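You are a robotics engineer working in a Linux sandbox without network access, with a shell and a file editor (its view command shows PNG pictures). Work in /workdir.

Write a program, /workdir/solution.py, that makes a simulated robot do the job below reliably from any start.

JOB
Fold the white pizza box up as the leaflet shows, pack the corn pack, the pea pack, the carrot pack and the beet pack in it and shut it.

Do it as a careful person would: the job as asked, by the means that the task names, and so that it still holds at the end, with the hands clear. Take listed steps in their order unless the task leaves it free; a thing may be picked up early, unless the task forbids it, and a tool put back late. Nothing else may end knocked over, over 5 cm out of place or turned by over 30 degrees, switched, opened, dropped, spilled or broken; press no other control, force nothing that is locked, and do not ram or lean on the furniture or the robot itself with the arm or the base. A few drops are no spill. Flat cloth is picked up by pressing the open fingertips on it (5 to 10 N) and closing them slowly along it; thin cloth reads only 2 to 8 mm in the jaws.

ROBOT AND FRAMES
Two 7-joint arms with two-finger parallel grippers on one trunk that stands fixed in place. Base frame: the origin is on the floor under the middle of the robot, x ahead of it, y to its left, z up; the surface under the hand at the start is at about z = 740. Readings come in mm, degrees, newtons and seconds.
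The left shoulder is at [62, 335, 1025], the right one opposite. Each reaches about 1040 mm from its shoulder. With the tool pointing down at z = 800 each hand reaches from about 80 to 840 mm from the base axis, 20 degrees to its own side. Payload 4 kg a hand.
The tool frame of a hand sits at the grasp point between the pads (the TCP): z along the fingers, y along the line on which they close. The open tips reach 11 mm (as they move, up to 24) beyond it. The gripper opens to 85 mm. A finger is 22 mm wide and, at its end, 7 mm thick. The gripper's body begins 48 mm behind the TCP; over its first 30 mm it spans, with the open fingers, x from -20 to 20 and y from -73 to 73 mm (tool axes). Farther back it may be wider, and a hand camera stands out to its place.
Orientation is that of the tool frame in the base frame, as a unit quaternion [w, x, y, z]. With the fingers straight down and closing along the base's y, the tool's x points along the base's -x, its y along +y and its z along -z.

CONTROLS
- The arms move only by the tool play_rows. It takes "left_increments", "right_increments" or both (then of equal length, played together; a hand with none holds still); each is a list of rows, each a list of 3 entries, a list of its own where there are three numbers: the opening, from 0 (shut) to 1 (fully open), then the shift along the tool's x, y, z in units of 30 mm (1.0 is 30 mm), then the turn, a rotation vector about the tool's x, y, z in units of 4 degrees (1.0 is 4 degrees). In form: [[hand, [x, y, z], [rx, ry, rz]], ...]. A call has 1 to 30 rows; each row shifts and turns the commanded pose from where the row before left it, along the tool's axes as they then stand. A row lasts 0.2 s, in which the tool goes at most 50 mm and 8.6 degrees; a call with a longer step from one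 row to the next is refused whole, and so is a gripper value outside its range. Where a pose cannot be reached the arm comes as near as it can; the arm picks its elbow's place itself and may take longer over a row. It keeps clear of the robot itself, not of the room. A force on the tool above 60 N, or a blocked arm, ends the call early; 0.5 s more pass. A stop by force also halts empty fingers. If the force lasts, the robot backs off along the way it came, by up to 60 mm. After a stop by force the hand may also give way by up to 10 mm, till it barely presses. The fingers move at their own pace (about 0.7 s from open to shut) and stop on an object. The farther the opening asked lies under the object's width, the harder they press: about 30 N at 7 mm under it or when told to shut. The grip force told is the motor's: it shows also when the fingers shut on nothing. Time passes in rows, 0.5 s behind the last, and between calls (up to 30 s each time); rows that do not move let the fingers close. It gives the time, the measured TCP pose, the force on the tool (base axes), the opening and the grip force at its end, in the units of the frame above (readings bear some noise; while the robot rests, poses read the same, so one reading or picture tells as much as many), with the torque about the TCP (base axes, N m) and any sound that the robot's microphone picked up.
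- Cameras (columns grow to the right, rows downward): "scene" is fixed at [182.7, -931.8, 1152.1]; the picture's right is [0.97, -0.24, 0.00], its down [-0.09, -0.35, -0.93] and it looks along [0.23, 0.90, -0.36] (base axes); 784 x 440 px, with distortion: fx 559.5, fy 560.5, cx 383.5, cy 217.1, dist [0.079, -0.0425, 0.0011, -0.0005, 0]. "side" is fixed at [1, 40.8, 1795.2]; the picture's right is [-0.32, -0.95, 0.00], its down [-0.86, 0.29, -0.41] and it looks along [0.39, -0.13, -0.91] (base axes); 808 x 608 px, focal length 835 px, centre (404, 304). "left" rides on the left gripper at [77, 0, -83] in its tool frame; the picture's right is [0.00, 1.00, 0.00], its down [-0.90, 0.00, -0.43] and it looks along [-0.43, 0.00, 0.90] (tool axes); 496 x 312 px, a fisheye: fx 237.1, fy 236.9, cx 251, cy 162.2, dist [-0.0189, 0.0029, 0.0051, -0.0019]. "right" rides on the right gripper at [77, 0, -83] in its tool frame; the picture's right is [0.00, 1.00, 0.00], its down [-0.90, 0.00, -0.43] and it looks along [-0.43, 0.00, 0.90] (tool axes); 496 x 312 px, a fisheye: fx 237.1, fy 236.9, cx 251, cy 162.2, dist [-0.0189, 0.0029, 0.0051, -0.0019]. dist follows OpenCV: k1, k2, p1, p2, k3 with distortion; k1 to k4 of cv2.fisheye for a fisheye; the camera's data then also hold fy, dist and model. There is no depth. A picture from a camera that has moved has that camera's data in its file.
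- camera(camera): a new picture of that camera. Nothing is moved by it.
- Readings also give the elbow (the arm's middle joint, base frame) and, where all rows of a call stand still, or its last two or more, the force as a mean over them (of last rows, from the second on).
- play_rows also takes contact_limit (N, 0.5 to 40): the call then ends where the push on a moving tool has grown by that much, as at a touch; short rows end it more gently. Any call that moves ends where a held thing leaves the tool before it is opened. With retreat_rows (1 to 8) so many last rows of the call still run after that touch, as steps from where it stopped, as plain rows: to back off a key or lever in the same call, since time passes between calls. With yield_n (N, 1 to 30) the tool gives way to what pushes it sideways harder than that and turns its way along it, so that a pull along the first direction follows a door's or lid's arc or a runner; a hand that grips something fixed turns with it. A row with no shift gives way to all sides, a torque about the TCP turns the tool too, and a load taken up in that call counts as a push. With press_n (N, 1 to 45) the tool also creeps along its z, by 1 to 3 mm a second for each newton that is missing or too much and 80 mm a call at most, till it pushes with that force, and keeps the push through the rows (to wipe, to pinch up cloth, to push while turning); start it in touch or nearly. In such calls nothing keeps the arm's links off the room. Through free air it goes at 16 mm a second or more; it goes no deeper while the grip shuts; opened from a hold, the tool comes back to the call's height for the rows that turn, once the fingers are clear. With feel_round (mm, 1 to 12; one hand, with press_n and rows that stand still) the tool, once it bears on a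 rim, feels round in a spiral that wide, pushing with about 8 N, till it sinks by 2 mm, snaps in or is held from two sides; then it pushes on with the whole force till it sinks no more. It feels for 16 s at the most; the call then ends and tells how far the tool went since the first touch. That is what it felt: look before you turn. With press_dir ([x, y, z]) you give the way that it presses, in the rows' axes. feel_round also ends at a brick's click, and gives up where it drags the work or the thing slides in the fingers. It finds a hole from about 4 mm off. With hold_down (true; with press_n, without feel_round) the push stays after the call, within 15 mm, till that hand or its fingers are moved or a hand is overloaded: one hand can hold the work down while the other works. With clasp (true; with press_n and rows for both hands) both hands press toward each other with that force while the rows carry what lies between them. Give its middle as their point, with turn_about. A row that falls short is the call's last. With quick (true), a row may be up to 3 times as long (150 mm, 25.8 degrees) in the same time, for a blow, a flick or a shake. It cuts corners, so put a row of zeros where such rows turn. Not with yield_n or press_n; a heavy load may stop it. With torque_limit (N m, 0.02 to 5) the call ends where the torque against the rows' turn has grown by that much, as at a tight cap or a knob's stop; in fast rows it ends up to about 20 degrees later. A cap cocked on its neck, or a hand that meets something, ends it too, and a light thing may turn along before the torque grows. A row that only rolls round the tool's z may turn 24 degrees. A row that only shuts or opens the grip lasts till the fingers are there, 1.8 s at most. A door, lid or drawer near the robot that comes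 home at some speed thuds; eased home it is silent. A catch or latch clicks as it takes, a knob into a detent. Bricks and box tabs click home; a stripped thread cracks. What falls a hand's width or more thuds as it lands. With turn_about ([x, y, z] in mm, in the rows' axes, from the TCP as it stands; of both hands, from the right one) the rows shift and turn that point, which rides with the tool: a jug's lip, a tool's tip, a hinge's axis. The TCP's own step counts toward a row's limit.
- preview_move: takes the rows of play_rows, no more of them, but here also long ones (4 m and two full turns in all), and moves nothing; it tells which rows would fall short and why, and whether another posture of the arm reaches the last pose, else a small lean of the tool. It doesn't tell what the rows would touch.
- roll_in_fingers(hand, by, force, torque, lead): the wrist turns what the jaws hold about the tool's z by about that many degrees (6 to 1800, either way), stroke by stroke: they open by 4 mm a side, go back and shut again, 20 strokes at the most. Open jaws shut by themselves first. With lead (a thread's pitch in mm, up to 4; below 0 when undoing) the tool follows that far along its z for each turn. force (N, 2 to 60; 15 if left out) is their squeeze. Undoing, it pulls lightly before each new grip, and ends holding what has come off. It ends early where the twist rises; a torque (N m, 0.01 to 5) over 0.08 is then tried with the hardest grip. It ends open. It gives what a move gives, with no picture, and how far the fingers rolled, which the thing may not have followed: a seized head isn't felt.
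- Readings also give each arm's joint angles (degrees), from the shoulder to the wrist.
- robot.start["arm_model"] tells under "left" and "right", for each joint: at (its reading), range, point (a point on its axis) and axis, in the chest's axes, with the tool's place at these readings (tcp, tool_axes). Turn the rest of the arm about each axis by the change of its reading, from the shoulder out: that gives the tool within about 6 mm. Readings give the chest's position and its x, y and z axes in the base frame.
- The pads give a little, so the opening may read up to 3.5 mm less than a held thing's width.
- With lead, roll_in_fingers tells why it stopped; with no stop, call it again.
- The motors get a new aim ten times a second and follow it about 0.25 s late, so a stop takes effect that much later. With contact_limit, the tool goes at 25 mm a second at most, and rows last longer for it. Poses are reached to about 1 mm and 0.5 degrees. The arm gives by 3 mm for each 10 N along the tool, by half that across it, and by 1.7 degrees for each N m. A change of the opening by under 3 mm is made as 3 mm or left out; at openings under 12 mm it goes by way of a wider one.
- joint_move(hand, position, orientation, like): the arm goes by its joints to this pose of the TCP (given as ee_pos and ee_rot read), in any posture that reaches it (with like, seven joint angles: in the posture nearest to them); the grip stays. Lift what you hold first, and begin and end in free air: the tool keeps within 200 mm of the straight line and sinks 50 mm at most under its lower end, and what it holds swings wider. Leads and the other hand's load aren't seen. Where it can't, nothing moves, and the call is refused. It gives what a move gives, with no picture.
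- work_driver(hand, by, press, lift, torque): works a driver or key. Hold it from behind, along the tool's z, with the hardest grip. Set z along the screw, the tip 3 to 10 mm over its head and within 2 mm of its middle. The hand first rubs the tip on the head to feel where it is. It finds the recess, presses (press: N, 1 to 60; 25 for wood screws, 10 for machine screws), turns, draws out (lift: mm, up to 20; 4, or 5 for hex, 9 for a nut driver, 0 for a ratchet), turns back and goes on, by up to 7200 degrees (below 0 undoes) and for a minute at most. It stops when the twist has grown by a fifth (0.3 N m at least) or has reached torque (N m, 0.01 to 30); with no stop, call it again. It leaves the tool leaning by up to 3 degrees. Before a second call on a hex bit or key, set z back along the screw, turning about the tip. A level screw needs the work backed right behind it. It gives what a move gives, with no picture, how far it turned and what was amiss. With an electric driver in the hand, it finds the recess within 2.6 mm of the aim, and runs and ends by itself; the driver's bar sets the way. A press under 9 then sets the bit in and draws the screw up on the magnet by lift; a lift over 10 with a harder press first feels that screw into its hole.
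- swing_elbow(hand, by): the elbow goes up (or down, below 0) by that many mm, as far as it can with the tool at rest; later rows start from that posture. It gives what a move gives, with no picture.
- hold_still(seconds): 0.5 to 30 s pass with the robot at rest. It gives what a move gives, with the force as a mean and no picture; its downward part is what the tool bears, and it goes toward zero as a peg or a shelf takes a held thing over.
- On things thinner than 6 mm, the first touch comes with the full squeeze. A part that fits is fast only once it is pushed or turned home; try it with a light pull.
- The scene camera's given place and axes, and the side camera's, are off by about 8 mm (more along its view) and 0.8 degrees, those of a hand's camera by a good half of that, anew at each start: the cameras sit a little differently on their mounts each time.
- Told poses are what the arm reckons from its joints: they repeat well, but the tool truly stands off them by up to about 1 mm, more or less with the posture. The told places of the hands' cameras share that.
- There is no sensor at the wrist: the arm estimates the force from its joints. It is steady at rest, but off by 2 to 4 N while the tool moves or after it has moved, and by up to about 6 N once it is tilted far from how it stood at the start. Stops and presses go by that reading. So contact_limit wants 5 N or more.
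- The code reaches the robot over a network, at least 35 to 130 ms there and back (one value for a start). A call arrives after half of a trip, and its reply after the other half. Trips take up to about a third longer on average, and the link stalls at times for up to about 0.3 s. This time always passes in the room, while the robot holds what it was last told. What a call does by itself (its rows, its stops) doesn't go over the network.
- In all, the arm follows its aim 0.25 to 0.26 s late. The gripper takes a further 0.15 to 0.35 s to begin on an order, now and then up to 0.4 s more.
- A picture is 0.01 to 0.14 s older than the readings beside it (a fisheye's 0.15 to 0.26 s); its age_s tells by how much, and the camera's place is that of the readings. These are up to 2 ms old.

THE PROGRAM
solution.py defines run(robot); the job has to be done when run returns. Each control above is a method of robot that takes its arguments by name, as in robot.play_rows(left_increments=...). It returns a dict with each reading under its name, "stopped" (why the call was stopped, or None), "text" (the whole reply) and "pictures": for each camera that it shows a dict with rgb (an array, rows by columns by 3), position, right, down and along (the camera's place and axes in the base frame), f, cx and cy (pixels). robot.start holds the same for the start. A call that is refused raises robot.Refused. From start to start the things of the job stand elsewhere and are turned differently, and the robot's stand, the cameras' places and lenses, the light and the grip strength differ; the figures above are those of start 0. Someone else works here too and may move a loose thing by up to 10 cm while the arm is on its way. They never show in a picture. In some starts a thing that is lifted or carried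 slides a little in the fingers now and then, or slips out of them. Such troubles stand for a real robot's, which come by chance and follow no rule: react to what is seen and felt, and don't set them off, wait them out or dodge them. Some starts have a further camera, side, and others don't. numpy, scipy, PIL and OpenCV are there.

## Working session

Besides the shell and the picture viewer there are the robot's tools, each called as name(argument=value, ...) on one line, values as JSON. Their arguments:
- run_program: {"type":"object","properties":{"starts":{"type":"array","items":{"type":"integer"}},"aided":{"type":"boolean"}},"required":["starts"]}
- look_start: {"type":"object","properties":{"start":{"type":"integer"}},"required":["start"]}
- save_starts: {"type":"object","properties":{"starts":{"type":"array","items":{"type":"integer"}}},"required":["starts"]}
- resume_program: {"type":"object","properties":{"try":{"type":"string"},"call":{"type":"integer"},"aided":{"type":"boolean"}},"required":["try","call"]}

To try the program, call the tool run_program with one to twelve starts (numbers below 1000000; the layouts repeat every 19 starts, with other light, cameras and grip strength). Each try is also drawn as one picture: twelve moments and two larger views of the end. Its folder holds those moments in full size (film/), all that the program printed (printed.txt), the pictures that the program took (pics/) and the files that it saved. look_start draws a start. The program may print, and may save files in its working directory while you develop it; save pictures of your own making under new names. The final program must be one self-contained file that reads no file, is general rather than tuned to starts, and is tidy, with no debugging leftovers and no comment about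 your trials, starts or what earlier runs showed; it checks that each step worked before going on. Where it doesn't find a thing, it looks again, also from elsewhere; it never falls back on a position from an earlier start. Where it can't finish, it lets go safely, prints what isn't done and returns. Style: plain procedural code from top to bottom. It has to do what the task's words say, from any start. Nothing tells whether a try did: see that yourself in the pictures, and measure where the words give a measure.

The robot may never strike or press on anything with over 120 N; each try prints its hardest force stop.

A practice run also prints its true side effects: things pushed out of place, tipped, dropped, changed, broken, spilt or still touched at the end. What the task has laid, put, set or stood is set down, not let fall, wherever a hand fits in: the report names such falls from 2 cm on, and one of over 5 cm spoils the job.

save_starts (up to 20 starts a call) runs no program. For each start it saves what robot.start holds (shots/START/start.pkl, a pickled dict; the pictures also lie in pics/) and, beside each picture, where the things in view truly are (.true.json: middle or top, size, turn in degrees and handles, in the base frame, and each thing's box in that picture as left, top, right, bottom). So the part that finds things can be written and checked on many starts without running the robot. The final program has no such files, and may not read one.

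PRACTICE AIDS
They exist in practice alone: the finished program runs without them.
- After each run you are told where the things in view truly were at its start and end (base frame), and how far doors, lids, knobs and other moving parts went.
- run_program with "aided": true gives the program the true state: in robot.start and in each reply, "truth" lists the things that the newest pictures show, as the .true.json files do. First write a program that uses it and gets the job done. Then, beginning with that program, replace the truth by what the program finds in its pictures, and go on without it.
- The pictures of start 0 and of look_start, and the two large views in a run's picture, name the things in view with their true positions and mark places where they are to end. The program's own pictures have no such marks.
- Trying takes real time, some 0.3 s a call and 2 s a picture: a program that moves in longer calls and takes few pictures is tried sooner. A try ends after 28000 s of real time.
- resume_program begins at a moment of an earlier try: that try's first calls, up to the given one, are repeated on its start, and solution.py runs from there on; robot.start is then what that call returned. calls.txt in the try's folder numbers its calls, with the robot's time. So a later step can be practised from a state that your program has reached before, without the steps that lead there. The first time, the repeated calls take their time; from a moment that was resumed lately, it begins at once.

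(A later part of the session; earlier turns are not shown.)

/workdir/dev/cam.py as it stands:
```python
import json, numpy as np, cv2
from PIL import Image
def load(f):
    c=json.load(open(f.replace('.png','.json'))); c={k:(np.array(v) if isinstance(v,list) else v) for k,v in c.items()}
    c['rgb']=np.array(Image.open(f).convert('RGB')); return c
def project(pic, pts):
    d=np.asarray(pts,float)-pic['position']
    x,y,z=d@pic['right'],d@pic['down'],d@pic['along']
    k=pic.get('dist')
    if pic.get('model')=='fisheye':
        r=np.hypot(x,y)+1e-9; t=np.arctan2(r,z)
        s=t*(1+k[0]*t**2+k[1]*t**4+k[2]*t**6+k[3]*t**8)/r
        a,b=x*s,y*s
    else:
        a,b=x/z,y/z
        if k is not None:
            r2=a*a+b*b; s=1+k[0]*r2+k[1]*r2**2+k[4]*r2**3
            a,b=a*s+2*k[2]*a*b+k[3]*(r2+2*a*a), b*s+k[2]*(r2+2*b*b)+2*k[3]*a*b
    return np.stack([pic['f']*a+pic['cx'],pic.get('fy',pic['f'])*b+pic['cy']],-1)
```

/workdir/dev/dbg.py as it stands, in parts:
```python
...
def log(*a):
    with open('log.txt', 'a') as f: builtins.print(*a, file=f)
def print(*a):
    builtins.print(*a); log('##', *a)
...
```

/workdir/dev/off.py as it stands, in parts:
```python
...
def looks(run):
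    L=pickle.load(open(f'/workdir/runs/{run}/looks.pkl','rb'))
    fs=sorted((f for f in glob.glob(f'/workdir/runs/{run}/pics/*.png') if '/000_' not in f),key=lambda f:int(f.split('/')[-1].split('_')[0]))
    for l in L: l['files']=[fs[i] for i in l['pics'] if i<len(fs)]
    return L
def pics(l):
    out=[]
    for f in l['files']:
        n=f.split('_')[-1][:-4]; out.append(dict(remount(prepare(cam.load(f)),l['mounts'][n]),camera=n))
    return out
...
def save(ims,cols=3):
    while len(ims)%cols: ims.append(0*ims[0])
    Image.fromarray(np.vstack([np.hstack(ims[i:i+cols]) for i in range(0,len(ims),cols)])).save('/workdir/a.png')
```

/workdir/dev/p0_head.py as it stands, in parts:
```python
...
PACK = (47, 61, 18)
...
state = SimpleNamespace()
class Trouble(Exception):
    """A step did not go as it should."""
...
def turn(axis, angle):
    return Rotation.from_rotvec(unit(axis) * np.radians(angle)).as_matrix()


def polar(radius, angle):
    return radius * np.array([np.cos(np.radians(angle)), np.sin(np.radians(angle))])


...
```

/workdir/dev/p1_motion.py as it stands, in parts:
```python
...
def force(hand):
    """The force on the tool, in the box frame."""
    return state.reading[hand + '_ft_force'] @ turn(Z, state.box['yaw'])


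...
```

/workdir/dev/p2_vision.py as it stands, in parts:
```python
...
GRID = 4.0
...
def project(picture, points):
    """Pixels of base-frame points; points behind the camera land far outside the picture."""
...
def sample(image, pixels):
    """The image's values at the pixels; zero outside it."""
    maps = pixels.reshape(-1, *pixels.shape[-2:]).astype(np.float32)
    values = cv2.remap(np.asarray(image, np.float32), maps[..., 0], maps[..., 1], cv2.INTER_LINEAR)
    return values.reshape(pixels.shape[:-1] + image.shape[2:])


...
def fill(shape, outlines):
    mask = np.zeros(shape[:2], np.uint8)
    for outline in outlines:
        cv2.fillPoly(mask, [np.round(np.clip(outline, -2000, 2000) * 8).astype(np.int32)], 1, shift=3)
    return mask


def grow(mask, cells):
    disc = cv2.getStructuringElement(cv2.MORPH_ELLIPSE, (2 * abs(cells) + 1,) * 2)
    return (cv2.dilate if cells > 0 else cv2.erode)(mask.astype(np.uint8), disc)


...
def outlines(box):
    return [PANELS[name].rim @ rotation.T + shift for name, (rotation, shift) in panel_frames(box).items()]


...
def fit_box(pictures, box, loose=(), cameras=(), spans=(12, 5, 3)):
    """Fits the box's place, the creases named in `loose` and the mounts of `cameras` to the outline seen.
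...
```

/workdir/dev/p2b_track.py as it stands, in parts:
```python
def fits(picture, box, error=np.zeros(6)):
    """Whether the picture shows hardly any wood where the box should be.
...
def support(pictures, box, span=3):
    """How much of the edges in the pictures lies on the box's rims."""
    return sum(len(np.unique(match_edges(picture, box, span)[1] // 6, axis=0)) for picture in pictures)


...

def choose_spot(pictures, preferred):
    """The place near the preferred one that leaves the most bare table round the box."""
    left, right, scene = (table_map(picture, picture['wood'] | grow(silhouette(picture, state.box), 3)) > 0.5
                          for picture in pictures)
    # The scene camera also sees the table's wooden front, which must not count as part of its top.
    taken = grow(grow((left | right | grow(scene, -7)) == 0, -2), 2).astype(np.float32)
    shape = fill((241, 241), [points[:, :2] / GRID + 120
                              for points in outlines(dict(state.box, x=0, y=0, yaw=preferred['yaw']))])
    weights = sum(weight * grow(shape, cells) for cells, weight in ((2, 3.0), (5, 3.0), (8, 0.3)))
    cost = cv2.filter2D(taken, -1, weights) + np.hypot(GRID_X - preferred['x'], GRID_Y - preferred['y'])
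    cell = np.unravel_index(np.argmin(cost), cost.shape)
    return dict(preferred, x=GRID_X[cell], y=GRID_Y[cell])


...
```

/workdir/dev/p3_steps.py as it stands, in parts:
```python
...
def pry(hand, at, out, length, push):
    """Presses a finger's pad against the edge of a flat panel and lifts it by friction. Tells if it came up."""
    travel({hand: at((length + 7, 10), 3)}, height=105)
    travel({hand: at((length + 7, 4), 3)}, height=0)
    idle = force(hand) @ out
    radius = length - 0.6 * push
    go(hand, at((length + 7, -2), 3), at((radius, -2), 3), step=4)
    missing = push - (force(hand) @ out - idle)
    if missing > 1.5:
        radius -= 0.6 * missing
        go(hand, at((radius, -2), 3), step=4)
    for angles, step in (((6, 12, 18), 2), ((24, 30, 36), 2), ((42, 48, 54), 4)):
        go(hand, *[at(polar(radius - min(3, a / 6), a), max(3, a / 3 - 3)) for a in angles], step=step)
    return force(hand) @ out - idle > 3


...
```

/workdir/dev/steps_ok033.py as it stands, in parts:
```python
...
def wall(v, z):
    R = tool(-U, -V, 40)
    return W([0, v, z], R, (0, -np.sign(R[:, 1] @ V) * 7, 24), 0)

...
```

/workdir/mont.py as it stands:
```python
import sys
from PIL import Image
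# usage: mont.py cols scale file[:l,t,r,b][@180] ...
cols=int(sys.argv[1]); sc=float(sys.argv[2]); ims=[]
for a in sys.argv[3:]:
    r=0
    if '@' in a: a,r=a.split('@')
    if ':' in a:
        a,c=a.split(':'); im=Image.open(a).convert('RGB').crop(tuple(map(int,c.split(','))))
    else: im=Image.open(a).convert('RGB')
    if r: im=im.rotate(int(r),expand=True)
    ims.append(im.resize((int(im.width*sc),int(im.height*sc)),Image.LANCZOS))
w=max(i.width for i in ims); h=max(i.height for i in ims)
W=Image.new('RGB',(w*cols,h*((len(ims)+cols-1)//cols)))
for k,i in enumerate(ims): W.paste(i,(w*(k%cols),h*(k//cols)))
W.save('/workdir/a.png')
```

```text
truly, at the start (base frame, mm): white pizza box middle [432.0, -138.0, 741.0], turned 166.0 degrees; corn pack middle [500.0, 278.0, 753.0], turned 177.0 degrees; white pizza box inside top [432.0, -140.0, 743.0], turned 166.0 degrees; pea pack middle [423.0, 285.0, 753.0], turned 172.0 degrees; carrot pack middle [491.0, 182.0, 753.0], turned 170.0 degrees; beet pack middle [413.0, 190.0, 753.0], turned 176.0 degrees; white pizza box left side middle [536.0, -165.0, 741.0], turned to -0.0 degrees (shut 90.0, open 0.0); white pizza box left front ear middle [564.0, -56.0, 741.0], turned to -0.0 degrees (shut 90.0, open 0.0); white pizza box front wall middle [460.0, -30.0, 741.0], turned to -0.0 degrees (shut 90.0, open 0.0); white pizza box left back ear middle [508.0, -273.0, 741.0], turned to 0.0 degrees (shut 90.0, open 0.0); white pizza box wall top middle [467.0, -3.0, 741.0], turned to -0.0 degrees (shut 90.0, open 0.0); box folding leaflet middle [760.0, -196.0, 873.0], turned -83.0 degrees; white pizza box back wall middle [405.0, -247.0, 741.0], turned to -0.0 degrees (shut 90.0, open 0.0); white pizza box inner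 wall middle [474.0, 24.0, 741.0], turned to 0.0 degrees (shut 90.0, open 0.0); white pizza box right side middle [329.0, -112.0, 741.0], turned to 0.0 degrees (shut 90.0, open 0.0); white pizza box right front ear middle [357.0, -3.0, 741.0], turned to -0.0 degrees (shut 90.0, open 0.0)
truly, at the end (base frame, mm): white pizza box middle [420.0, -41.0, 741.0], turned 179.0 degrees; corn pack middle [383.0, -73.0, 752.0], turned 89.0 degrees; white pizza box inside top [420.0, -43.0, 743.0], turned 179.0 degrees; pea pack middle [452.0, -74.0, 752.0], turned 90.0 degrees; carrot pack middle [385.0, -10.0, 752.0], turned 89.0 degrees; beet pack middle [452.0, -11.0, 752.0], turned 90.0 degrees; white pizza box wall top middle [421.0, 43.0, 792.0], turned to 87.5 degrees (shut 90.0, open 0.0); white pizza box lid middle [420.0, -48.0, 789.0], turned to 94.2 degrees (shut 90.0, open 0.0); white pizza box inner wall middle [421.0, 39.0, 767.0], turned to 91.7 degrees (shut 90.0, open 0.0); white pizza box front wall middle [421.0, 46.0, 767.0], turned to 89.4 degrees (shut 90.0, open 0.0); white pizza box lid flap middle [421.0, 34.0, 766.0], turned to 85.5 degrees (shut 90.0, open 0.0); white pizza box right front ear middle [369.0, 43.0, 767.0], turned to 89.6 degrees (shut 90.0, open 0.0); white pizza box left front ear middle [473.0, 42.0, 767.0], turned to 89.6 degrees (shut 90.0, open 0.0); white pizza box right lid wing middle [345.0, -44.0, 769.0], turned to 95.9 degrees (shut 90.0, open 0.0); white pizza box right side middle [338.0, -40.0, 767.0], turned to 89.7 degrees (shut 90.0, open 0.0); white pizza box left lid wing middle [495.0, -46.0, 769.0], turned to 96.8 degrees (shut 90.0, open 0.0)
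truly, parts that move: white pizza box left side turns from 90 (shut) to 0 (open) degrees: -0 at the start, -0 to 141.2 on the way, 89.7 at the end; white pizza box left front ear turns from 90 (shut) to 0 (open) degrees: -0 at the start, -13.7 to 155.4 on the way, 89.6 at the end; white pizza box front wall turns from 90 (shut) to 0 (open) degrees: -0 at the start, -0 to 91.8 on the way, 89.4 at the end; white pizza box left back ear turns from 90 (shut) to 0 (open) degrees: 0 at the start, -13.7 to 156.9 on the way, 89.4 at the end; white pizza box wall top turns from 90 (shut) to 0 (open) degrees: -0 at the start, -0 to 95.3 on the way, 87.5 at the end; white pizza box back wall turns from 90 (shut) to 0 (open) degrees: -0 at the start, -1.6 to 90.6 on the way, 87.6 at the end; white pizza box inner wall turns from 90 (shut) to 0 (open) degrees: 0 at the start, 0 to 121.3 on the way, 91.7 at the end; white pizza box right side turns from 90 (shut) to 0 (open) degrees: 0 at the start, 0 to 141.1 on the way, 89.7 at the end
The box is folded, packed and shut.

start 209: the program ran to its end; ended at 886 s after 540 calls; force stops 0; side effects: none; picture: runs/058_start209/film.png
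truly, at the start (base frame, mm): white pizza box middle [387.0, -125.0, 741.0], turned -173.0 degrees; corn pack middle [336.0, 221.0, 753.0], turned -88.0 degrees; white pizza box inside top [387.0, -127.0, 743.0], turned -173.0 degrees; pea pack middle [334.0, 143.0, 753.0], turned -93.0 degrees; carrot pack middle [432.0, 219.0, 753.0], turned -95.0 degrees; beet pack middle [430.0, 141.0, 753.0], turned -89.0 degrees; box folding leaflet middle [701.0, -128.0, 873.0], turned -91.0 degrees; white pizza box left side middle [493.0, -112.0, 741.0], turned to -0.0 degrees (shut 90.0, open 0.0); white pizza box left back ear middle [507.0, -222.0, 741.0], turned to 0.0 degrees (shut 90.0, open 0.0); white pizza box left front ear middle [478.0, 0.0, 741.0], turned to -0.0 degrees (shut 90.0, open 0.0); white pizza box back wall middle [401.0, -236.0, 741.0], turned to -0.0 degrees (shut 90.0, open 0.0); white pizza box left lid wing middle [511.0, -333.0, 741.0], turned to 0.0 degrees (shut 90.0, open 0.0); white pizza box front wall middle [373.0, -14.0, 741.0], turned to -0.0 degrees (shut 90.0, open 0.0); white pizza box wall top middle [369.0, 14.0, 741.0], turned to -0.0 degrees (shut 90.0, open 0.0); white pizza box lid middle [415.0, -342.0, 741.0], turned to 0.0 degrees (shut 90.0, open 0.0); white pizza box right side middle [281.0, -139.0, 741.0], turned to -0.0 degrees (shut 90.0, open 0.0)
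truly, at the end (base frame, mm): white pizza box middle [424.0, -41.0, 741.0], turned 180.0 degrees; corn pack middle [393.0, -73.0, 752.0], turned -90.0 degrees; white pizza box inside top [424.0, -43.0, 743.0], turned 180.0 degrees; pea pack middle [460.0, -74.0, 752.0], turned -89.0 degrees; carrot pack middle [393.0, -10.0, 752.0], turned -90.0 degrees; beet pack middle [459.0, -11.0, 752.0], turned -89.0 degrees; white pizza box wall top middle [424.0, 43.0, 792.0], turned to 89.5 degrees (shut 90.0, open 0.0); white pizza box lid middle [424.0, -48.0, 789.0], turned to 94.2 degrees (shut 90.0, open 0.0); white pizza box inner wall middle [424.0, 39.0, 767.0], turned to 89.7 degrees (shut 90.0, open 0.0); white pizza box front wall middle [424.0, 46.0, 767.0], turned to 89.4 degrees (shut 90.0, open 0.0); white pizza box lid flap middle [424.0, 34.0, 766.0], turned to 85.6 degrees (shut 90.0, open 0.0); white pizza box right front ear middle [372.0, 43.0, 767.0], turned to 89.6 degrees (shut 90.0, open 0.0); white pizza box left front ear middle [476.0, 42.0, 767.0], turned to 89.6 degrees (shut 90.0, open 0.0); white pizza box right lid wing middle [349.0, -45.0, 769.0], turned to 95.8 degrees (shut 90.0, open 0.0); white pizza box right side middle [342.0, -41.0, 767.0], turned to 89.7 degrees (shut 90.0, open 0.0); white pizza box left lid wing middle [499.0, -46.0, 770.0], turned to 95.8 degrees (shut 90.0, open 0.0)
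truly, parts that move: white pizza box left side turns from 90 (shut) to 0 (open) degrees: -0 at the start, -0 to 141.2 on the way, 89.7 at the end; white pizza box left back ear turns from 90 (shut) to 0 (open) degrees: 0 at the start, -13.7 to 157.3 on the way, 89.4 at the end; white pizza box left front ear turns from 90 (shut) to 0 (open) degrees: -0 at the start, -13.7 to 156.4 on the way, 89.6 at the end; white pizza box back wall turns from 90 (shut) to 0 (open) degrees: -0 at the start, -1.6 to 90.6 on the way, 87.6 at the end; white pizza box left lid wing turns from 90 (shut) to 0 (open) degrees: 0 at the start, 0 to 161.4 on the way, 95.8 at the end; white pizza box front wall turns from 90 (shut) to 0 (open) degrees: -0 at the start, -0 to 91.7 on the way, 89.4 at the end; white pizza box wall top turns from 90 (shut) to 0 (open) degrees: -0 at the start, -0 to 95.3 on the way, 89.5 at the end; white pizza box lid turns from 90 (shut) to 0 (open) degrees: 0 at the start, -1.3 to 94.2 on the way, 94.2 at the end
The box is folded, packed and shut.
```

```bash
cd /workdir && cp solution.py dev/sol_058_dev.py; ./lg 204 'carrot|put_pack|take_pack' | sed -n '19,34p' | cut -c1-110; echo; grep -B8 -A12 Setback runs/058_start202/log.txt | cut -c1-170
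```

```text
  PACK 58 carrot pack 477.4,239.8/6 s0.83 None 
465 760s take_pack:9 L tip -58,-283,36 F 0,-0,1 w65.9  
466 762s take_pack:10 L tip -58,-283,12 F 1,0,2 w65.9  
467 763s take_pack:11 L tip -58,-282,8 F 1,0,2 w46.7  
468 767s put_pack_in:10 L tip 35,-33,74 F 2,-1,2 w46.7  
472 773s put_pack_in:14 L tip 34,-29,10 F 2,0,1 w46.7  
473 774s put_pack_in:19 L tip 34,-29,12 F 2,1,2 w53.2  
474 775s put_pack_in:20 L tip 34,-29,77 F 0,0,-1 w53.2  
  PACK 60 carrot pack 386.6,-13.0/271 s0.87 None 
479 784s take_pack:3 L tip 18,-266,82 F -2,-1,-1 w65.9  
481 787s take_pack:9 L tip 19,-269,36 F 0,0,1 w65.9  
482 788s take_pack:10 L tip 20,-268,12 F -0,-1,2 w65.9  
483 790s take_pack:11 L tip 19,-268,8 F 1,-1,2 w46.7  
484 793s put_pack_in:10 L tip -33,-32,75 F 0,-1,-0 w46.7  
488 797s put_pack_in:14 L tip -35,-30,10 F 2,-0,0 w46.7  
489 798s put_pack_in:19 L tip -35,-30,11 F 2,0,-0 w53.2  

  LOOK 27 419.8,-142.1/181.3 moved 0.6 FRW:-0   (0.7s) 
226 335s pry:2 L tip 1,-156,13 F 1,-1,5 w85.1  
227 336s pry:3 L tip -1,-157,11 F 1,-5,13 w86.5  
228 338s pry:6 L tip -2,-149,11 F 5,-16,35 w85.6  
229 341s pry:12 L tip 1,-136,10 F 1,-0,1 w85.1  
230 343s pry:12 L tip 1,-131,26 F -0,0,0 w85.1  
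231 345s pry:12 L tip 0,-123,40 F -0,-1,1 w85.1  
232 347s tries:3 L tip 0,-151,125 F -1,0,1 w85.1  
## Setback: the left hand does not get where it should
233 349s let_go:10 L tip 1,-152,189 F 1,-1,0 w85.1  
234 355s let_go:10 R tip 1,101,160 F -1,-0,2 w0.0  
235 356s overview:5 L tip 0,-151,249 F 0,-1,0 w85.1  
236 357s overview:5 R tip 1,101,238 F -1,-1,0 w0.0  
237 362s overview:8 R tip 15,234,256 F 0,-0,1 w0.0 q -0,-1,9,114,-2,55,11  
238 364s overview:8 L tip 11,-85,270 F 1,0,1 w85.1 q 54,25,1,81,10,68,-57  
239 365s overview:9 L tip 11,-85,269 F 1,0,0 w85.1 R tip 17,234,269 F 0,-0,1 w85.1  
  LOOK 28 419.7,-144.9/181.3 moved 2.9   (0.2s) 
  SPOT 428.0 -156.0 mounts [ 3.1 -4.2  2.1  0.1 -0.1 -0.2] [ 4.8 -2.3 -4.4 -0.3 -0.1  0. ] [ 0.3  5.8 12.5 -0.  -0.7  0.9]
243 368s slide_box:10 L tip -0,-46,109 F 0,-0,2 w0.0 R tip 1,239,110 F -0,0,0 w0.0  
  LOOK 29 419.7,-145.2/181.3 moved 0.3   (0.2s) 
247 370s slide_box:14 L tip 0,-45,10 F 1,-0,2 w0.0 R tip 0,240,10 F -0,-1,1 w0.0  
```

View /workdir/runs/058_start204/film.png

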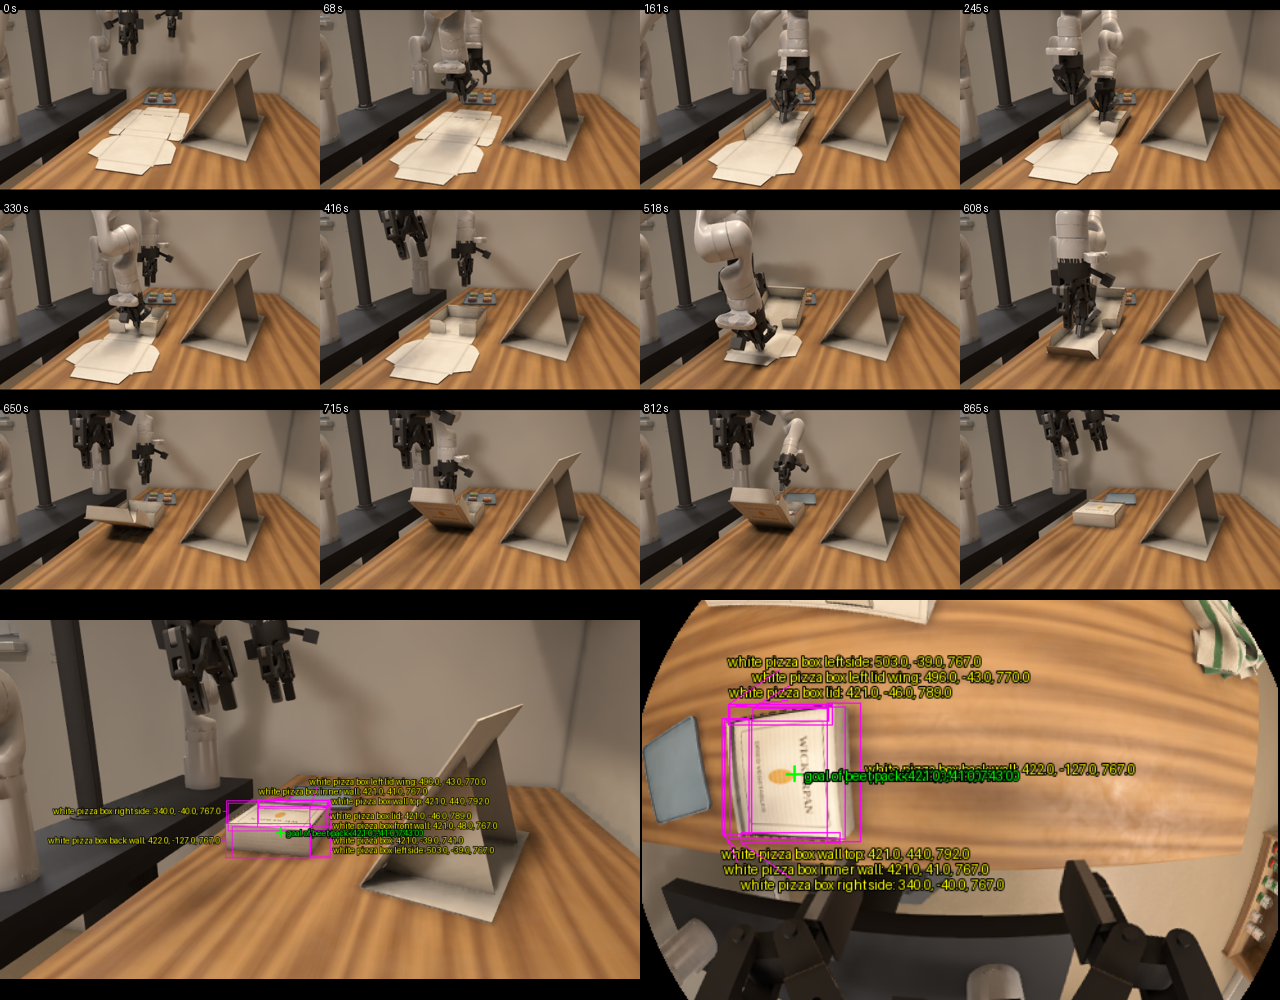

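```bash
cd /workdir && grep -E "SPOT|LOOK (1[0-9]|2[0-9]|3[0-3]) " runs/058_start202/log.txt | cut -c1-60 | awk '{printf "%s;", $0} END {print ""}' | sed 's/  */ /g'; sed -n '/^225 /p;/^22[2-5] /p' runs/058_start202/calls.txt; ls runs/058_start202/pics | grep left.png | tr '\n' ' '; echo; ls runs/058_start204/pics | grep left.png | tail -5; ./lg 202 'pry:[236] ' | cut -c1-70 | tail -22 | head -12
```

```text
 SPOT 420.0 -148.0 mounts [ 3.1 -4.2 2.1 0.1 -0.1 -0.2] [; LOOK 10 416.0,-148.8/180.6 moved 0.6 FS:-1 (0.6s) ; LOOK 11 415.8,-149.6/180.4 moved 1.3 (0.2s) ; LOOK 12 416.9,-150.6/180.4 moved 1.7 FS:85 (0.6s) ; LOOK 13 418.2,-141.3/180.5 moved 9.7 (1.5s) ; SPOT 424.0 -148.0 mounts [ 3.1 -4.2 2.1 0.1 -0.1 -0.2] [; LOOK 14 418.1,-141.9/180.5 moved 0.7 (0.2s) ; LOOK 15 418.4,-141.3/180.4 moved 0.9 (0.2s) ; LOOK 16 418.4,-141.2/180.5 moved 0.3 FBE:-1 (0.7s) ; LOOK 17 419.0,-141.8/180.5 moved 0.9 FBE:87 (0.7s) ; LOOK 18 418.5,-141.7/180.5 moved 0.6 NBE:-4 (0.7s) ; LOOK 19 418.6,-142.2/180.5 moved 0.7 NBE:88 (0.7s) ; LOOK 20 418.9,-141.2/180.6 moved 1.1 (0.2s) ; LOOK 21 418.8,-141.6/180.7 moved 0.8 FFE:-2 (0.7s) ; LOOK 22 419.4,-141.6/180.8 moved 1.0 FFE:87 (0.7s) ; LOOK 23 419.7,-141.4/180.9 moved 0.5 NFE:-5 (0.7s) ; LOOK 24 419.9,-141.3/181.0 moved 0.5 NFE:88 (0.7s) ; LOOK 25 419.2,-141.4/181.0 moved 0.7 (0.2s) ; LOOK 26 419.5,-142.0/181.1 moved 0.9 FRW:-0 (0.7s) ; LOOK 27 419.8,-142.1/181.3 moved 0.6 FRW:-0 (0.7s) ; LOOK 28 419.7,-144.9/181.3 moved 2.9 (0.2s) ; SPOT 428.0 -156.0 mounts [ 3.1 -4.2 2.1 0.1 -0.1 -0.2] [; LOOK 29 419.7,-145.2/181.3 moved 0.3 (0.2s) ; LOOK 30 425.3,-152.9/180.5 moved 5.4 (0.2s) ; LOOK 31 425.4,-151.8/180.5 moved 1.1 (0.2s) ; LOOK 32 425.5,-152.5/180.7 moved 1.0 FRW:-0 (0.7s) ; LOOK 33 426.7,-153.2/180.8 moved 1.6 FRW:48 (0.8s) ; SPOT 420.0 -56.0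 mounts [ 3.1 -4.2 2.1 0.1 -0.1 -0.2] [ ; SPOT 420.0 -44.0 mounts [ 3.1 -4.2 2.1 0.1 -0.1 -0.2] [ ;
222 331.8 s play_rows
223 331.9 s camera
224 332.0 s camera
225 332.1 s camera
225 332.1 s camera
000_left.png 008_left.png 012_left.png 016_left.png 019_left.png 030_left.png 034_left.png 044_left.png 048_left.png 058_left.png 064_left.png 073_left.png 086_left.png 096_left.png 101_left.png 110_left.png 122_left.png 132_left.png 144_left.png 148_left.png 153_left.png 160_left.png 169_left.png 173_left.png 182_left.png 187_left.png 194_left.png 203_left.png 210_left.png 218_left.png 226_left.png 233_left.png 243_left.png 261_left.png 265_left.png 274_left.png 279_left.png 286_left.png 300_left.png 334_left.png 338_left.png 347_left.png 351_left.png 367_left.png 372_left.png 381_left.png 392_left.png 401_left.png 405_left.png 414_left.png 425_left.png 434_left.png 438_left.png 452_left.png 462_left.png 466_left.png 475_left.png 479_left.png 495_left.png 499_left.png 501_left.png 506_left.png 513_left.png 515_left.png 517_left.png 522_left.png 529_left.png 531_left.png 533_left.png 538_left.png 545_left.png 547_left.png 549_left.png 554_left.png 561_left.png 566_left.png 589_left.png 
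506_left.png
511_left.png
518_left.png
523_left.png
546_left.png
69 92s pry:6 L tip 88,-29,2 F 10,-2,6 w85.6  
100 138s pry:2 R tip -96,35,12 F 1,-0,-1 w85.1  
101 140s pry:3 R tip -96,35,6 F -0,-0,1 w85.1  
102 141s pry:6 R tip -89,36,1 F -11,-1,-1 w85.6  
216 320s pry:2 L tip 1,-156,12 F 1,-1,6 w85.1  
217 321s pry:3 L tip -1,-154,7 F 2,0,8 w85.1  
218 323s pry:6 L tip -2,-149,6 F 0,-8,20 w85.6  
226 335s pry:2 L tip 1,-156,13 F 1,-1,5 w85.1  
227 336s pry:3 L tip -1,-157,11 F 1,-5,13 w86.5  
228 338s pry:6 L tip -2,-149,11 F 5,-16,35 w85.6  
268 396s pry:2 L tip -0,-156,13 F -0,-1,2 w85.1  
269 397s pry:3 L tip -0,-156,6 F 0,0,0 w85.1  
```

```bash
cd /workdir && python3 mont.py 2 1.4 runs/058_start204/pics/518_left.png runs/058_start202/pics/233_left.png runs/058_start202/pics/261_left.png runs/058_start202/pics/286_left.png; ./lg 202 'pry:6 ' | tail -5 | cut -c1-70;  cat runs/058_start202/printed.txt | head
```

```text
228 338s pry:6 L tip -2,-149,11 F 5,-16,35 w85.6  
270 399s pry:6 L tip -0,-149,2 F 1,-10,6 w85.6  
361 554s pry:6 L tip 75,209,2 F 8,-2,5 w85.6  
394 610s pry:6 R tip -76,255,2 F -10,-1,0 w85.6  
418 656s pry:6 R tip -36,298,2 F 0,9,1 w85.6  
Setback: the left hand does not get where it should
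The box is folded, packed and shut.
```

View /workdir/a.png

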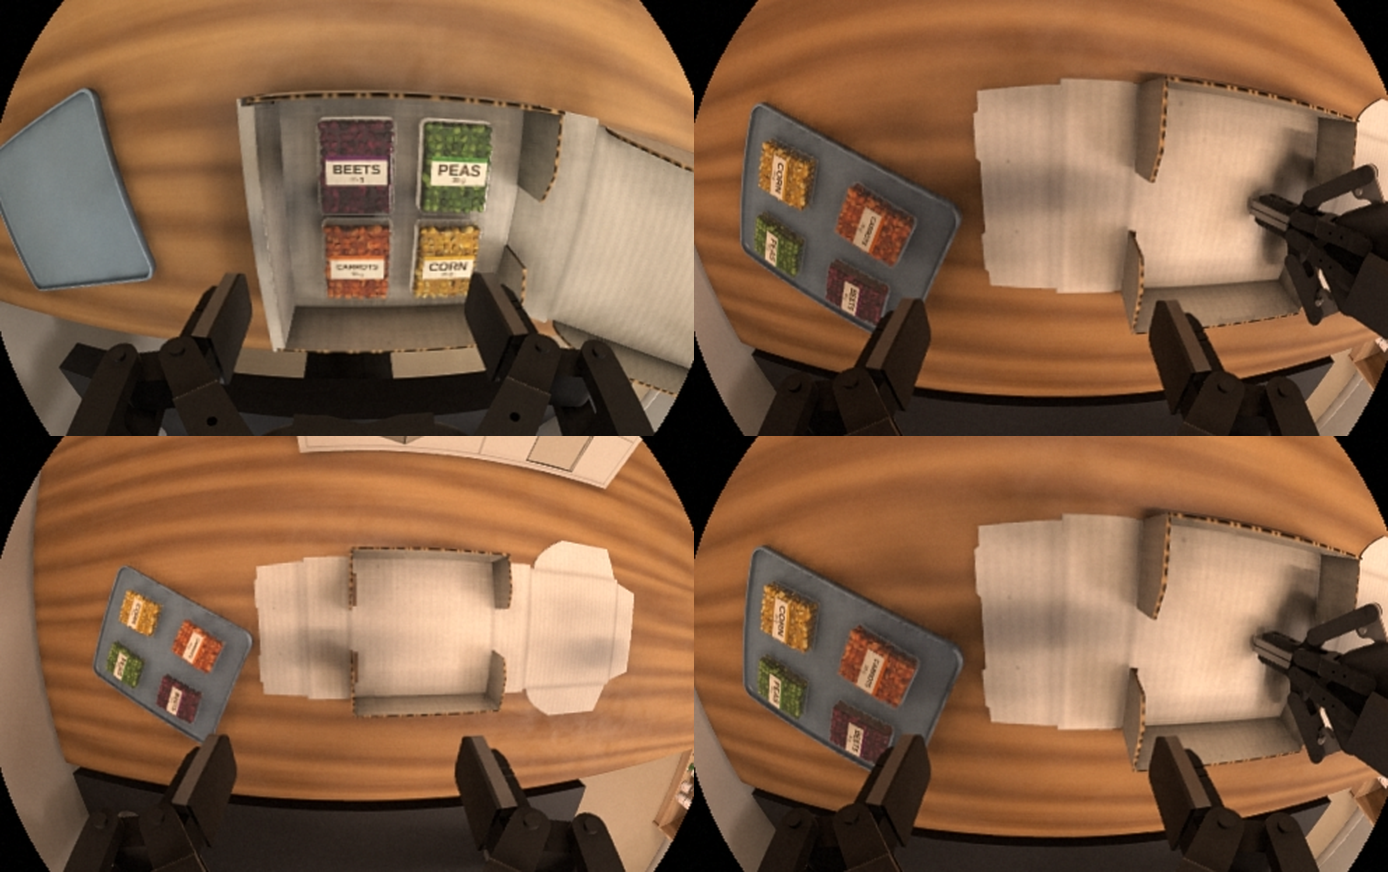

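```bash
cd /workdir && cat runs/04[1-9]*/log.txt runs/058*/log.txt | grep -E ' pry:3 ' | sed -E 's/.* F [^,]+,[^,]+,([-0-9]+) .*/\1/' | sort -n | uniq -c | awk '{printf "%s:%s ", $2,$1} END {print ""}'; cat dev/off.py | head -40; python3 - <<'E'
import json,glob
f=glob.glob('/workdir/shots/12/pics/*scene*.true.json')+glob.glob('/workdir/shots/12/pics/*left*.true.json')
for g in f:
    d=json.load(open(g))
    for t in (d if isinstance(d,list) else d.get('things',d)):
        if 'tray' in t['name'] or 'leaflet' in t['name']: print(t)
E
ls shots
```

```text
-2:6 -1:31 -0:24 0:30 1:65 2:19 3:12 4:2 8:1 13:1 
import sys,glob,time,pickle; sys.path.insert(0,'/workdir/dev')
import cam
from PIL import Image
exec(''.join(open('/workdir/dev/%s.py'%f).read() for f in ('p0_head','p1_motion','p2_vision','p2b_track')))
np.set_printoptions(suppress=True,precision=2,linewidth=200)
AB = {n: ''.join(w[0] for w in n.split()).upper() for n in PANELS} | {'front wall': 'FRW', 'flap': 'FLAP', 'lid': 'LID'}
def looks(run):
    L=pickle.load(open(f'/workdir/runs/{run}/looks.pkl','rb'))
    fs=sorted((f for f in glob.glob(f'/workdir/runs/{run}/pics/*.png') if '/000_' not in f),key=lambda f:int(f.split('/')[-1].split('_')[0]))
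    for l in L: l['files']=[fs[i] for i in l['pics'] if i<len(fs)]
    return L
def pics(l):
    out=[]
    for f in l['files']:
        n=f.split('_')[-1][:-4]; out.append(dict(remount(prepare(cam.load(f)),l['mounts'][n]),camera=n))
    return out
def draw(p,b=None,crop=True):
    im=p['rgb'].clip(0,255).astype(np.uint8).copy()
    if b:
        for q in project(p,np.vstack(outlines(b))):
            if abs(q).max()<2000: cv2.circle(im,tuple(np.round(q).astype(int)),0,(0,0,255),-1)
    if p['camera']=='scene': im=im[70:382,150:646]
    return im
def save(ims,cols=3):
    while len(ims)%cols: ims.append(0*ims[0])
    Image.fromarray(np.vstack([np.hstack(ims[i:i+cols]) for i in range(0,len(ims),cols)])).save('/workdir/a.png')
{'name': 'box folding leaflet', 'centre': [729.0, -208.0, 873.0], 'size': [420.0, 193.0, 265.0], 'yaw': -89.0, 'tilt': 0, 'foot_top_z': [740.0, 1005.0], 'box': [422, 113, 599, 296]}
{'name': 'pack tray', 'centre': [386.0, 198.0, 745.0], 'size': [170.0, 220.0, 11.0], 'yaw': 151.0, 'tilt': 0, 'foot_top_z': [740.0, 751.0], 'box': [266, 193, 347, 226]}
{'name': 'box folding leaflet', 'centre': [729.0, -208.0, 873.0], 'size': [420.0, 193.0, 265.0], 'yaw': -89.0, 'tilt': 0, 'foot_top_z': [740.0, 1005.0], 'box': [-14, 175, 155, 344]}
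{'name': 'pack tray', 'centre': [386.0, 198.0, 745.0], 'size': [170.0, 220.0, 11.0], 'yaw': 151.0, 'tilt': 0, 'foot_top_z': [740.0, 751.0], 'box': [118, -17, 282, 131]}
0
1
10
11
12
13
14
15
16
17
18
2
3
4
5
6
7
8
9
```

```bash
cd /workdir && cp dev/p2b_track.py /tmp/old_track.py && python3 - <<'E'
p='dev/p2b_track.py'; s=open(p).read()
old=s[s.index("    shape = fill((241, 241)"):s.index("    cost = cv2.filter2D(taken")]
new='''    shape = fill((241, 241), [points[:, :2] / GRID + 120
                              for points in outlines(dict(state.box, x=0, y=0, yaw=preferred['yaw']))])
    weights = sum(weight * grow(shape, cells) for cells, weight in ((2, 3.0), (5, 3.0), (8, 0.3)))
    for finger in fingers:
        middle = (turn(Z, preferred['yaw']) @ [*finger, 0])[:2]
        weights += 10 * fill(shape.shape, [[(middle + polar(28, angle)) / GRID + 120 for angle in range(0, 360, 30)]])
'''
s=s.replace(old,new).replace("def choose_spot(pictures, preferred):","def choose_spot(pictures, preferred, fingers):")
open(p,'w').write(s)
E
cat > dev/tsp.py <<'E'
exec(open('/workdir/dev/off.py').read())
import json,re
def things(lay):
    T={}
    for g in glob.glob(f'/workdir/shots/{lay}/pics/*.true.json'):
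        d=json.load(open(g))
        for t in (d if isinstance(d,list) else d.get('things',d)): T[t['name']]=t
    return [t for n,t in T.items() if 'pizza' not in n and not n.endswith(' pack')]
def clear(T,s,f):
    best=(99,'')
    pts=[np.array([s['x']-f[0],s['y']-f[1]])+d*(np.array([11,3.5]) if abs(f[1])>190 and abs(f[0])<50 else np.array([3.5,11])) for d in np.array([(a,b) for a in (-1,0,1) for b in (-1,0,1)])]
    for t in T:
        for p in pts:
            q=abs((p-t['centre'][:2])@turn(Z,t['yaw'])[:2,:2])-np.array(t['size'][:2])/2
            best=min(best,(round(np.linalg.norm(np.maximum(q,0))+min(q.max(),0)),t['name'][-4:]))
    return best
S=[(dict(x=420,y=-130,yaw=180),[(-142,35)]),(dict(x=430,y=-120,yaw=180),[(0,-201)]),(dict(x=420,y=-45,yaw=180),[(-129,255),(-35,351)])]
seen=set()
for r in sorted(glob.glob('/workdir/runs/058*')+glob.glob('/workdir/runs/049*')+glob.glob('/workdir/runs/04[123]*'),reverse=True):
    run=r.split('/')[-1]; lay=int(run.split('start')[1])%19
    if lay in seen: continue
    seen.add(lay)
    txt=open(r+'/log.txt').read(); L=looks(run); T=things(lay)
    idx=[int(x) for x in re.findall(r'LOOK (\d+) .*\n  SPOT',txt)]
    out=[]; done=set()
    for i in idx:
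        l=L[i]; state.box={'down':'base'}|l['after']; k=2 if l['locked'] else int(state.box['far side']>60)
        if k in done: continue
        done.add(k); P=pics(l)
        a=choose_spot(P,S[k][0],[]); b=choose_spot(P,*S[k])
        f=lambda s:'%d,%d[%d%s]'%(s['x'],s['y'],*min(clear(T,s,g) for g in S[k][1]))
        out.append(f(a)+('->'+f(b) if a!=b else ''))
    print(lay,*out)
E
python3 dev/tsp.py | sort -n
```

```text
0 420,-132[38flet] 432,-132[99]->432,-136[99] 420,-44[49flet]
1 396,-132[39flet] 428,-120[17tray] 420,-44[67flet]
2 448,-140[75flet] 436,-136[23tray]->436,-140[27tray] 432,-44[86flet]
3 420,-132[99] 428,-120[12tray]->428,-132[22tray] 420,-44[99]
4 452,-128[99] 452,-128[28tray] 432,-44[99]
5 420,-132[99]->420,-128[99] 428,-120[66tray]->432,-120[66tray] 420,-44[99]
6 372,-136[27flet] 404,-120[79tray] 400,-48[23flet]->396,-44[27flet]
7 408,-132[99] 408,-128[19tray]->408,-132[23tray] 408,-44[99]->400,-40[99]
8 448,-132[99] 436,-120[27tray] 432,-44[99]
9 380,-104[41flet] 416,-108[98flet] 420,-44[45flet]
10 416,-156[30flet] 428,-156[22tray]->432,-156[22tray] 420,-48[51flet]
11 412,-156[27flet] 412,-160[10tray]->424,-164[14tray] 416,-52[24flet]->412,-52[28flet]
12 420,-148[66flet] 424,-148[7tray]->428,-152[13tray] 420,-56[82flet]
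13 372,-128[67flet] 372,-120[42tray] 396,-36[19flet]->392,-36[23flet]
14 448,-124[31flet] 436,-116[99] 432,-44[74flet]
15 424,-184[32flet] 432,-184[23tray]->440,-184[23tray] 420,-76[37flet]
16 420,-136[35flet] 428,-136[24tray]->432,-140[28tray] 420,-44[46flet]
17 448,-144[99] 436,-136[7tray]->436,-148[18tray] 436,-48[99]
18 444,-132[99]->444,-128[99] 432,-120[40tray] 428,-44[99]
```

```bash
cd /workdir && python3 - <<'E'
p='dev/p2b_track.py'; s=open('/tmp/old_track.py').read()
s=s.replace("""    cost = cv2.filter2D(taken""","""    if not state.locked:
        # A finger has to get down to the table ahead of the front wall.
        finger = turn(Z, preferred['yaw'])[:2, 1] * -205 / GRID + 120
        weights += 15 * grow(fill(shape.shape, [[finger]]), 9)
    cost = cv2.filter2D(taken""")
open(p,'w').write(s)
p='dev/p3_steps.py'; s=open(p).read()
s=s.replace("""    idle = force(hand) @ out
""","""    if force(hand)[2] > 7:
        raise Trouble('something lies in the way of the finger')
    idle = force(hand) @ out
""")
open(p,'w').write(s)
s=open('dev/tsp.py').read()
s=s.replace("a=choose_spot(P,S[k][0],[]); b=choose_spot(P,*S[k])","a=old_spot(P,S[k][0]); b=choose_spot(P,S[k][0])").replace("seen=set()","seen=set(); new=choose_spot; exec(open('/tmp/old_track.py').read()); old_spot=choose_spot; choose_spot=new")
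open('dev/tsp.py','w').write(s)
E
python3 dev/tsp.py | sort -n
```

```text
Traceback (most recent call last):
  File "/workdir/dev/tsp.py", line 30, in <module>
    a=old_spot(P,S[k][0]); b=choose_spot(P,S[k][0])
                             ~~~~~~~~~~~^^^^^^^^^^^
  File "<string>", line 543, in choose_spot
AttributeError: 'types.SimpleNamespace' object has no attribute 'locked'
```

```bash
cd /workdir && sed -i "s/done.add(k); P=pics(l)/done.add(k); P=pics(l); state.locked=l['locked']/" dev/tsp.py; python3 dev/tsp.py | sort -n
```

```text
0 420,-132[38flet]->420,-148[38flet] 432,-132[99]->432,-148[99] 420,-44[49flet]
1 396,-132[39flet]->392,-136[44flet] 428,-120[17tray]->432,-128[25tray] 420,-44[67flet]
2 448,-140[75flet]->448,-148[74flet] 436,-136[23tray]->440,-148[36tray] 432,-44[86flet]
3 420,-132[99]->416,-136[99] 428,-120[12tray]->420,-140[33tray] 420,-44[99]
4 452,-128[99]->456,-132[99] 452,-128[28tray]->456,-132[33tray] 432,-44[99]
5 420,-132[99]->420,-128[99] 428,-120[66tray]->432,-120[66tray] 420,-44[99]
6 372,-136[27flet] 404,-120[79tray] 400,-48[23flet]
7 408,-132[99]->408,-140[99] 408,-128[19tray]->408,-140[31tray] 408,-44[99]
8 448,-132[99] 436,-120[27tray]->436,-132[39tray] 432,-44[99]
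9 380,-104[41flet] 416,-108[98flet] 420,-44[45flet]
10 416,-156[30flet]->416,-172[32flet] 428,-156[22tray]->452,-160[26tray] 420,-48[51flet]
11 412,-156[27flet]->412,-180[25flet] 412,-160[10tray]->420,-176[27tray] 416,-52[24flet]
12 420,-148[66flet]->436,-160[51flet] 424,-148[7tray]->444,-152[27tray] 420,-56[82flet]
13 372,-128[67flet] 372,-120[42tray] 396,-36[19flet]
14 448,-124[31flet] 436,-116[99] 432,-44[74flet]
15 424,-184[32flet]->420,-196[35flet] 432,-184[23tray]->436,-196[35tray] 420,-76[37flet]
16 420,-136[35flet]->424,-148[31flet] 428,-136[24tray]->428,-148[36tray] 420,-44[46flet]
17 448,-144[99]->448,-156[99] 436,-136[7tray]->448,-156[30tray] 436,-48[99]
18 444,-132[99] 432,-120[40tray] 428,-44[99]
```

```bash
cd /workdir && cat > ru <<'E'
#!/usr/bin/env python3
import sys,glob,re,collections,math
F=collections.defaultdict(list)
for pre in sys.argv[1:]:
  for f in sorted(glob.glob(f'/workdir/runs/{pre}*/log.txt')):
    L=open(f).read().splitlines(); out=[]; cnt=collections.defaultdict(list); n=f.split('start')[1].split('/')[0]
    for l in L:
        m=re.match(r'  LOOK (\d+) \S+ moved (\S+) ?(\w+:\S+)?',l)
        if m:
            if m[3]: k,v=m[3].split(':'); cnt[k].append(v)
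            if float(m[2])>20: out.append('L%s mv%s'%(m[1],m[2]))
        m=re.match(r'  PACK (\d+) (\w+) pack (None|\S+ s(\S+))',l)
        if m and (not m[4] or float(m[4])<0.7): out.append('%s %s'%(m[2],m[4]))
        if 'out of reach' in l: out.append(' '.join(l.split()[:3])+' REACH')
        for h,a in re.findall(r'([LR]) tip \S+ F (\S+)',l): F[l.split()[2]+h].append((round(math.hypot(*map(float,a.split(',')))),n))
    T='\n'.join(L)
    print(n,'drags',T.count('drag:'),'elbow',max(map(int,re.findall(r'ELBOW (\d+)',T)),default=0),'tabcalls',T.count('press_tabs'),'LID',cnt['LID'],*['%s:%s'%(k,','.join(v)) for k,v in cnt.items() if len(v)>2+2*(k=='BW')],'|','; '.join(out))
print('force outliers:',*['%s %d@%s(med %d)'%(k,*max(v),sorted(v)[len(v)//2][0]) for k,v in F.items() if max(v)[0]>sorted(v)[len(v)*3//4][0]+8])
E
chmod +x ru; ./ru 058; grep -B6 -A14 Setback runs/058_start203/log.txt | cut -c1-150
```

```text
200 drags 4 elbow 0 tabcalls 18 LID ['106'] | corn 0.57; pea 0.69; carrot 0.53
201 drags 5 elbow 396 tabcalls 12 LID ['94'] | L2 mv23.1
202 drags 5 elbow 0 tabcalls 11 LID ['161'] FRW:-0,-0,-0,48 | L2 mv25.7
203 drags 4 elbow 0 tabcalls 18 LID ['93'] | 
204 drags 5 elbow 374 tabcalls 12 LID ['109'] | 
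205 drags 3 elbow 0 tabcalls 15 LID ['95'] | corn None; pea None
206 drags 4 elbow 0 tabcalls 15 LID ['92'] | L2 mv22.2; corn None
207 drags 6 elbow 380 tabcalls 18 LID ['95'] | 
208 drags 6 elbow 0 tabcalls 16 LID ['88'] | corn 0.58; pea 0.57; carrot None; carrot 0.63; beet 0.59
209 drags 6 elbow 376 tabcalls 18 LID ['94'] | L2 mv21.5; corn 0.69
force outliers: hold:22R 56@206(med 40) pry:3L 14@202(med 1) pry:6L 39@202(med 9) roll_inner_wall:11L 20@208(med 6)
  PACK 56 carrot pack 326.9,195.6/68 s0.87 None 
461 734s take_pack:9 L tip 92,-239,37 F 0,0,2 w66.1  
462 735s take_pack:10 L tip 91,-239,12 F -0,2,1 w66.1  
463 737s take_pack:11 L tip 92,-239,8 F -0,2,1 w47.1  
464 738s put_pack_in:10 L tip 45,-72,75 F 1,1,-1 w42.2  STOP stopped in row 7 (left hand): the held thing left the tool; the commanded pose is now the
465 740s put_pack_in:10 L tip 34,-33,74 F 0,2,1 w42.2 R tip -2,319,250 F -0,-0,0 w85.1  
## Setback: the carrot pack has slipped out
466 741s let_go:10 R tip -2,319,250 F -0,-0,0 w85.1  
467 744s let_go:10 L tip 34,-33,179 F -0,0,0 w42.2  
468 745s overview:5 L tip 34,-33,240 F -1,1,0 w42.2  
469 746s overview:5 R tip -2,319,250 F -0,-0,0 w85.1  
470 748s overview:8 L tip 10,-85,258 F 2,1,2 w42.2 q 46,15,0,95,9,62,-50  
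471 750s overview:8 R tip 13,235,270 F -1,1,1 w85.1 q 1,-0,-9,113,2,55,-11  
472 751s overview:9 L tip 12,-85,269 F 1,1,2 w85.1 R tip 12,236,269 F -1,1,1 w85.1  
  LOOK 57 420.0,-42.8/179.9 moved 1.6   (0.2s) 
  SPOT 420.0 -44.0 mounts [ 2.3 -1.3 -2.6  0.2 -0.6 -0.6] [ 7.9  0.4 -9.2 -0.6 -0.3 -0.2] [11.2 -3.3  5.2 -0.8 -0.8  0.6]
476 754s seek_pack:4 L tip 9,-243,200 F 0,2,0 w85.1  
  PACK 58 carrot pack 347.8,85.8/43 s0.81 None 
478 758s take_pack:3 L tip 72,-129,82 F 1,1,1 w66.5  
  PACK 59 carrot pack 346.6,81.9/42 s0.89 None 
480 760s take_pack:9 L tip 74,-124,37 F 0,1,1 w66.5  
```

```bash
cd /workdir && cat > dev/tlow.py <<'E'
exec(open('/workdir/dev/off.py').read())
import re
ims=[]
for r in sorted(glob.glob('/workdir/runs/058*')+glob.glob('/workdir/runs/049*')+glob.glob('/workdir/runs/04[123]*'),reverse=True):
    run=r.split('/')[-1]; txt=open(r+'/log.txt').read(); L=looks(run)
    for fn,i,s in re.findall(r' (take_pack|lies_in_place):\d+ .*\n  PACK (\d+) \w+ pack (?:None|\S+ s(\S+))',txt):
        if float(s or 0)<0.62:
            l=L[int(i)]; p=pics(l)[-1]; near=l['near'][0]
            g=np.arange(-60,60,0.7); pts=np.dstack(np.meshgrid(g,g,0))@turn(Z,near.yaw).T+near.top
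            ims.append(sample(p['rgb'],project(p,pts)).clip(0,255).astype(np.uint8)); print(run,i,fn,s)
save(ims,7)
E
python3 dev/tlow.py
```

```text
058_start208 52 take_pack 0.58
058_start208 56 take_pack 0.57
058_start208 65 take_pack 0.59
058_start200 48 take_pack 0.57
058_start200 56 take_pack 0.53
049_start125 72 take_pack 
049_start119 46 take_pack 0.52
049_start119 54 take_pack 0.60
043_start113 64 take_pack 0.57
043_start113 73 take_pack 
041_start10 58 take_pack 0.57
```

View /workdir/a.png

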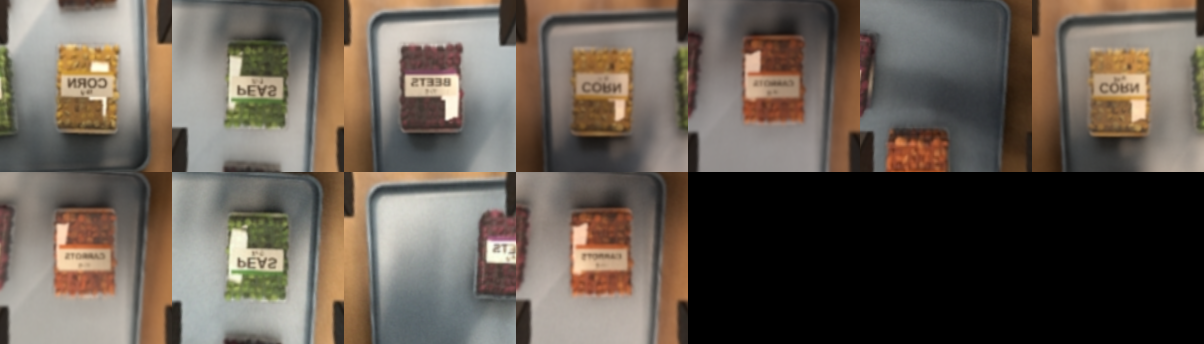

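```bash
cd /workdir && cat > dev/tlid.py <<'E'
exec(open('/workdir/dev/off.py').read())
H=[(88,94,86),(88,90,86),(88,86,86),(88,82,86),(88,76,80),(80,60,64),(56,50,64),(45,30,60)]
for r in sorted(glob.glob('/workdir/runs/058*')+glob.glob('/workdir/runs/049*')+glob.glob('/workdir/runs/04[3]*'),reverse=True):
    run=r.split('/')[-1]; l=looks(run)[-1]
    if l.get('names')!=('lid',): continue
    P=pics(l); state.locked=True; b={'down':'base'}|l['after']
    s=fit_box(P,b|{'back wall':88,'lid':94,'flap':86},spans=(6,3))[0]
    print(run[4:],'%.0f+%.0f=%.0f'%(b['back wall'],b['lid'],b['back wall']+b['lid']),[support(P,s|dict(zip(('back wall','lid','flap'),h))) for h in H],''.join(str(sum(fits(p,s|dict(zip(('back wall','lid','flap'),h))) for p in P)) for h in H))
E
python3 dev/tlid.py
```

```text
Traceback (most recent call last):
  File "/workdir/dev/tlid.py", line 6, in <module>
    P=pics(l); state.locked=True; b={'down':'base'}|l['after']
                                                    ~^^^^^^^^^
KeyError: 'after'
```

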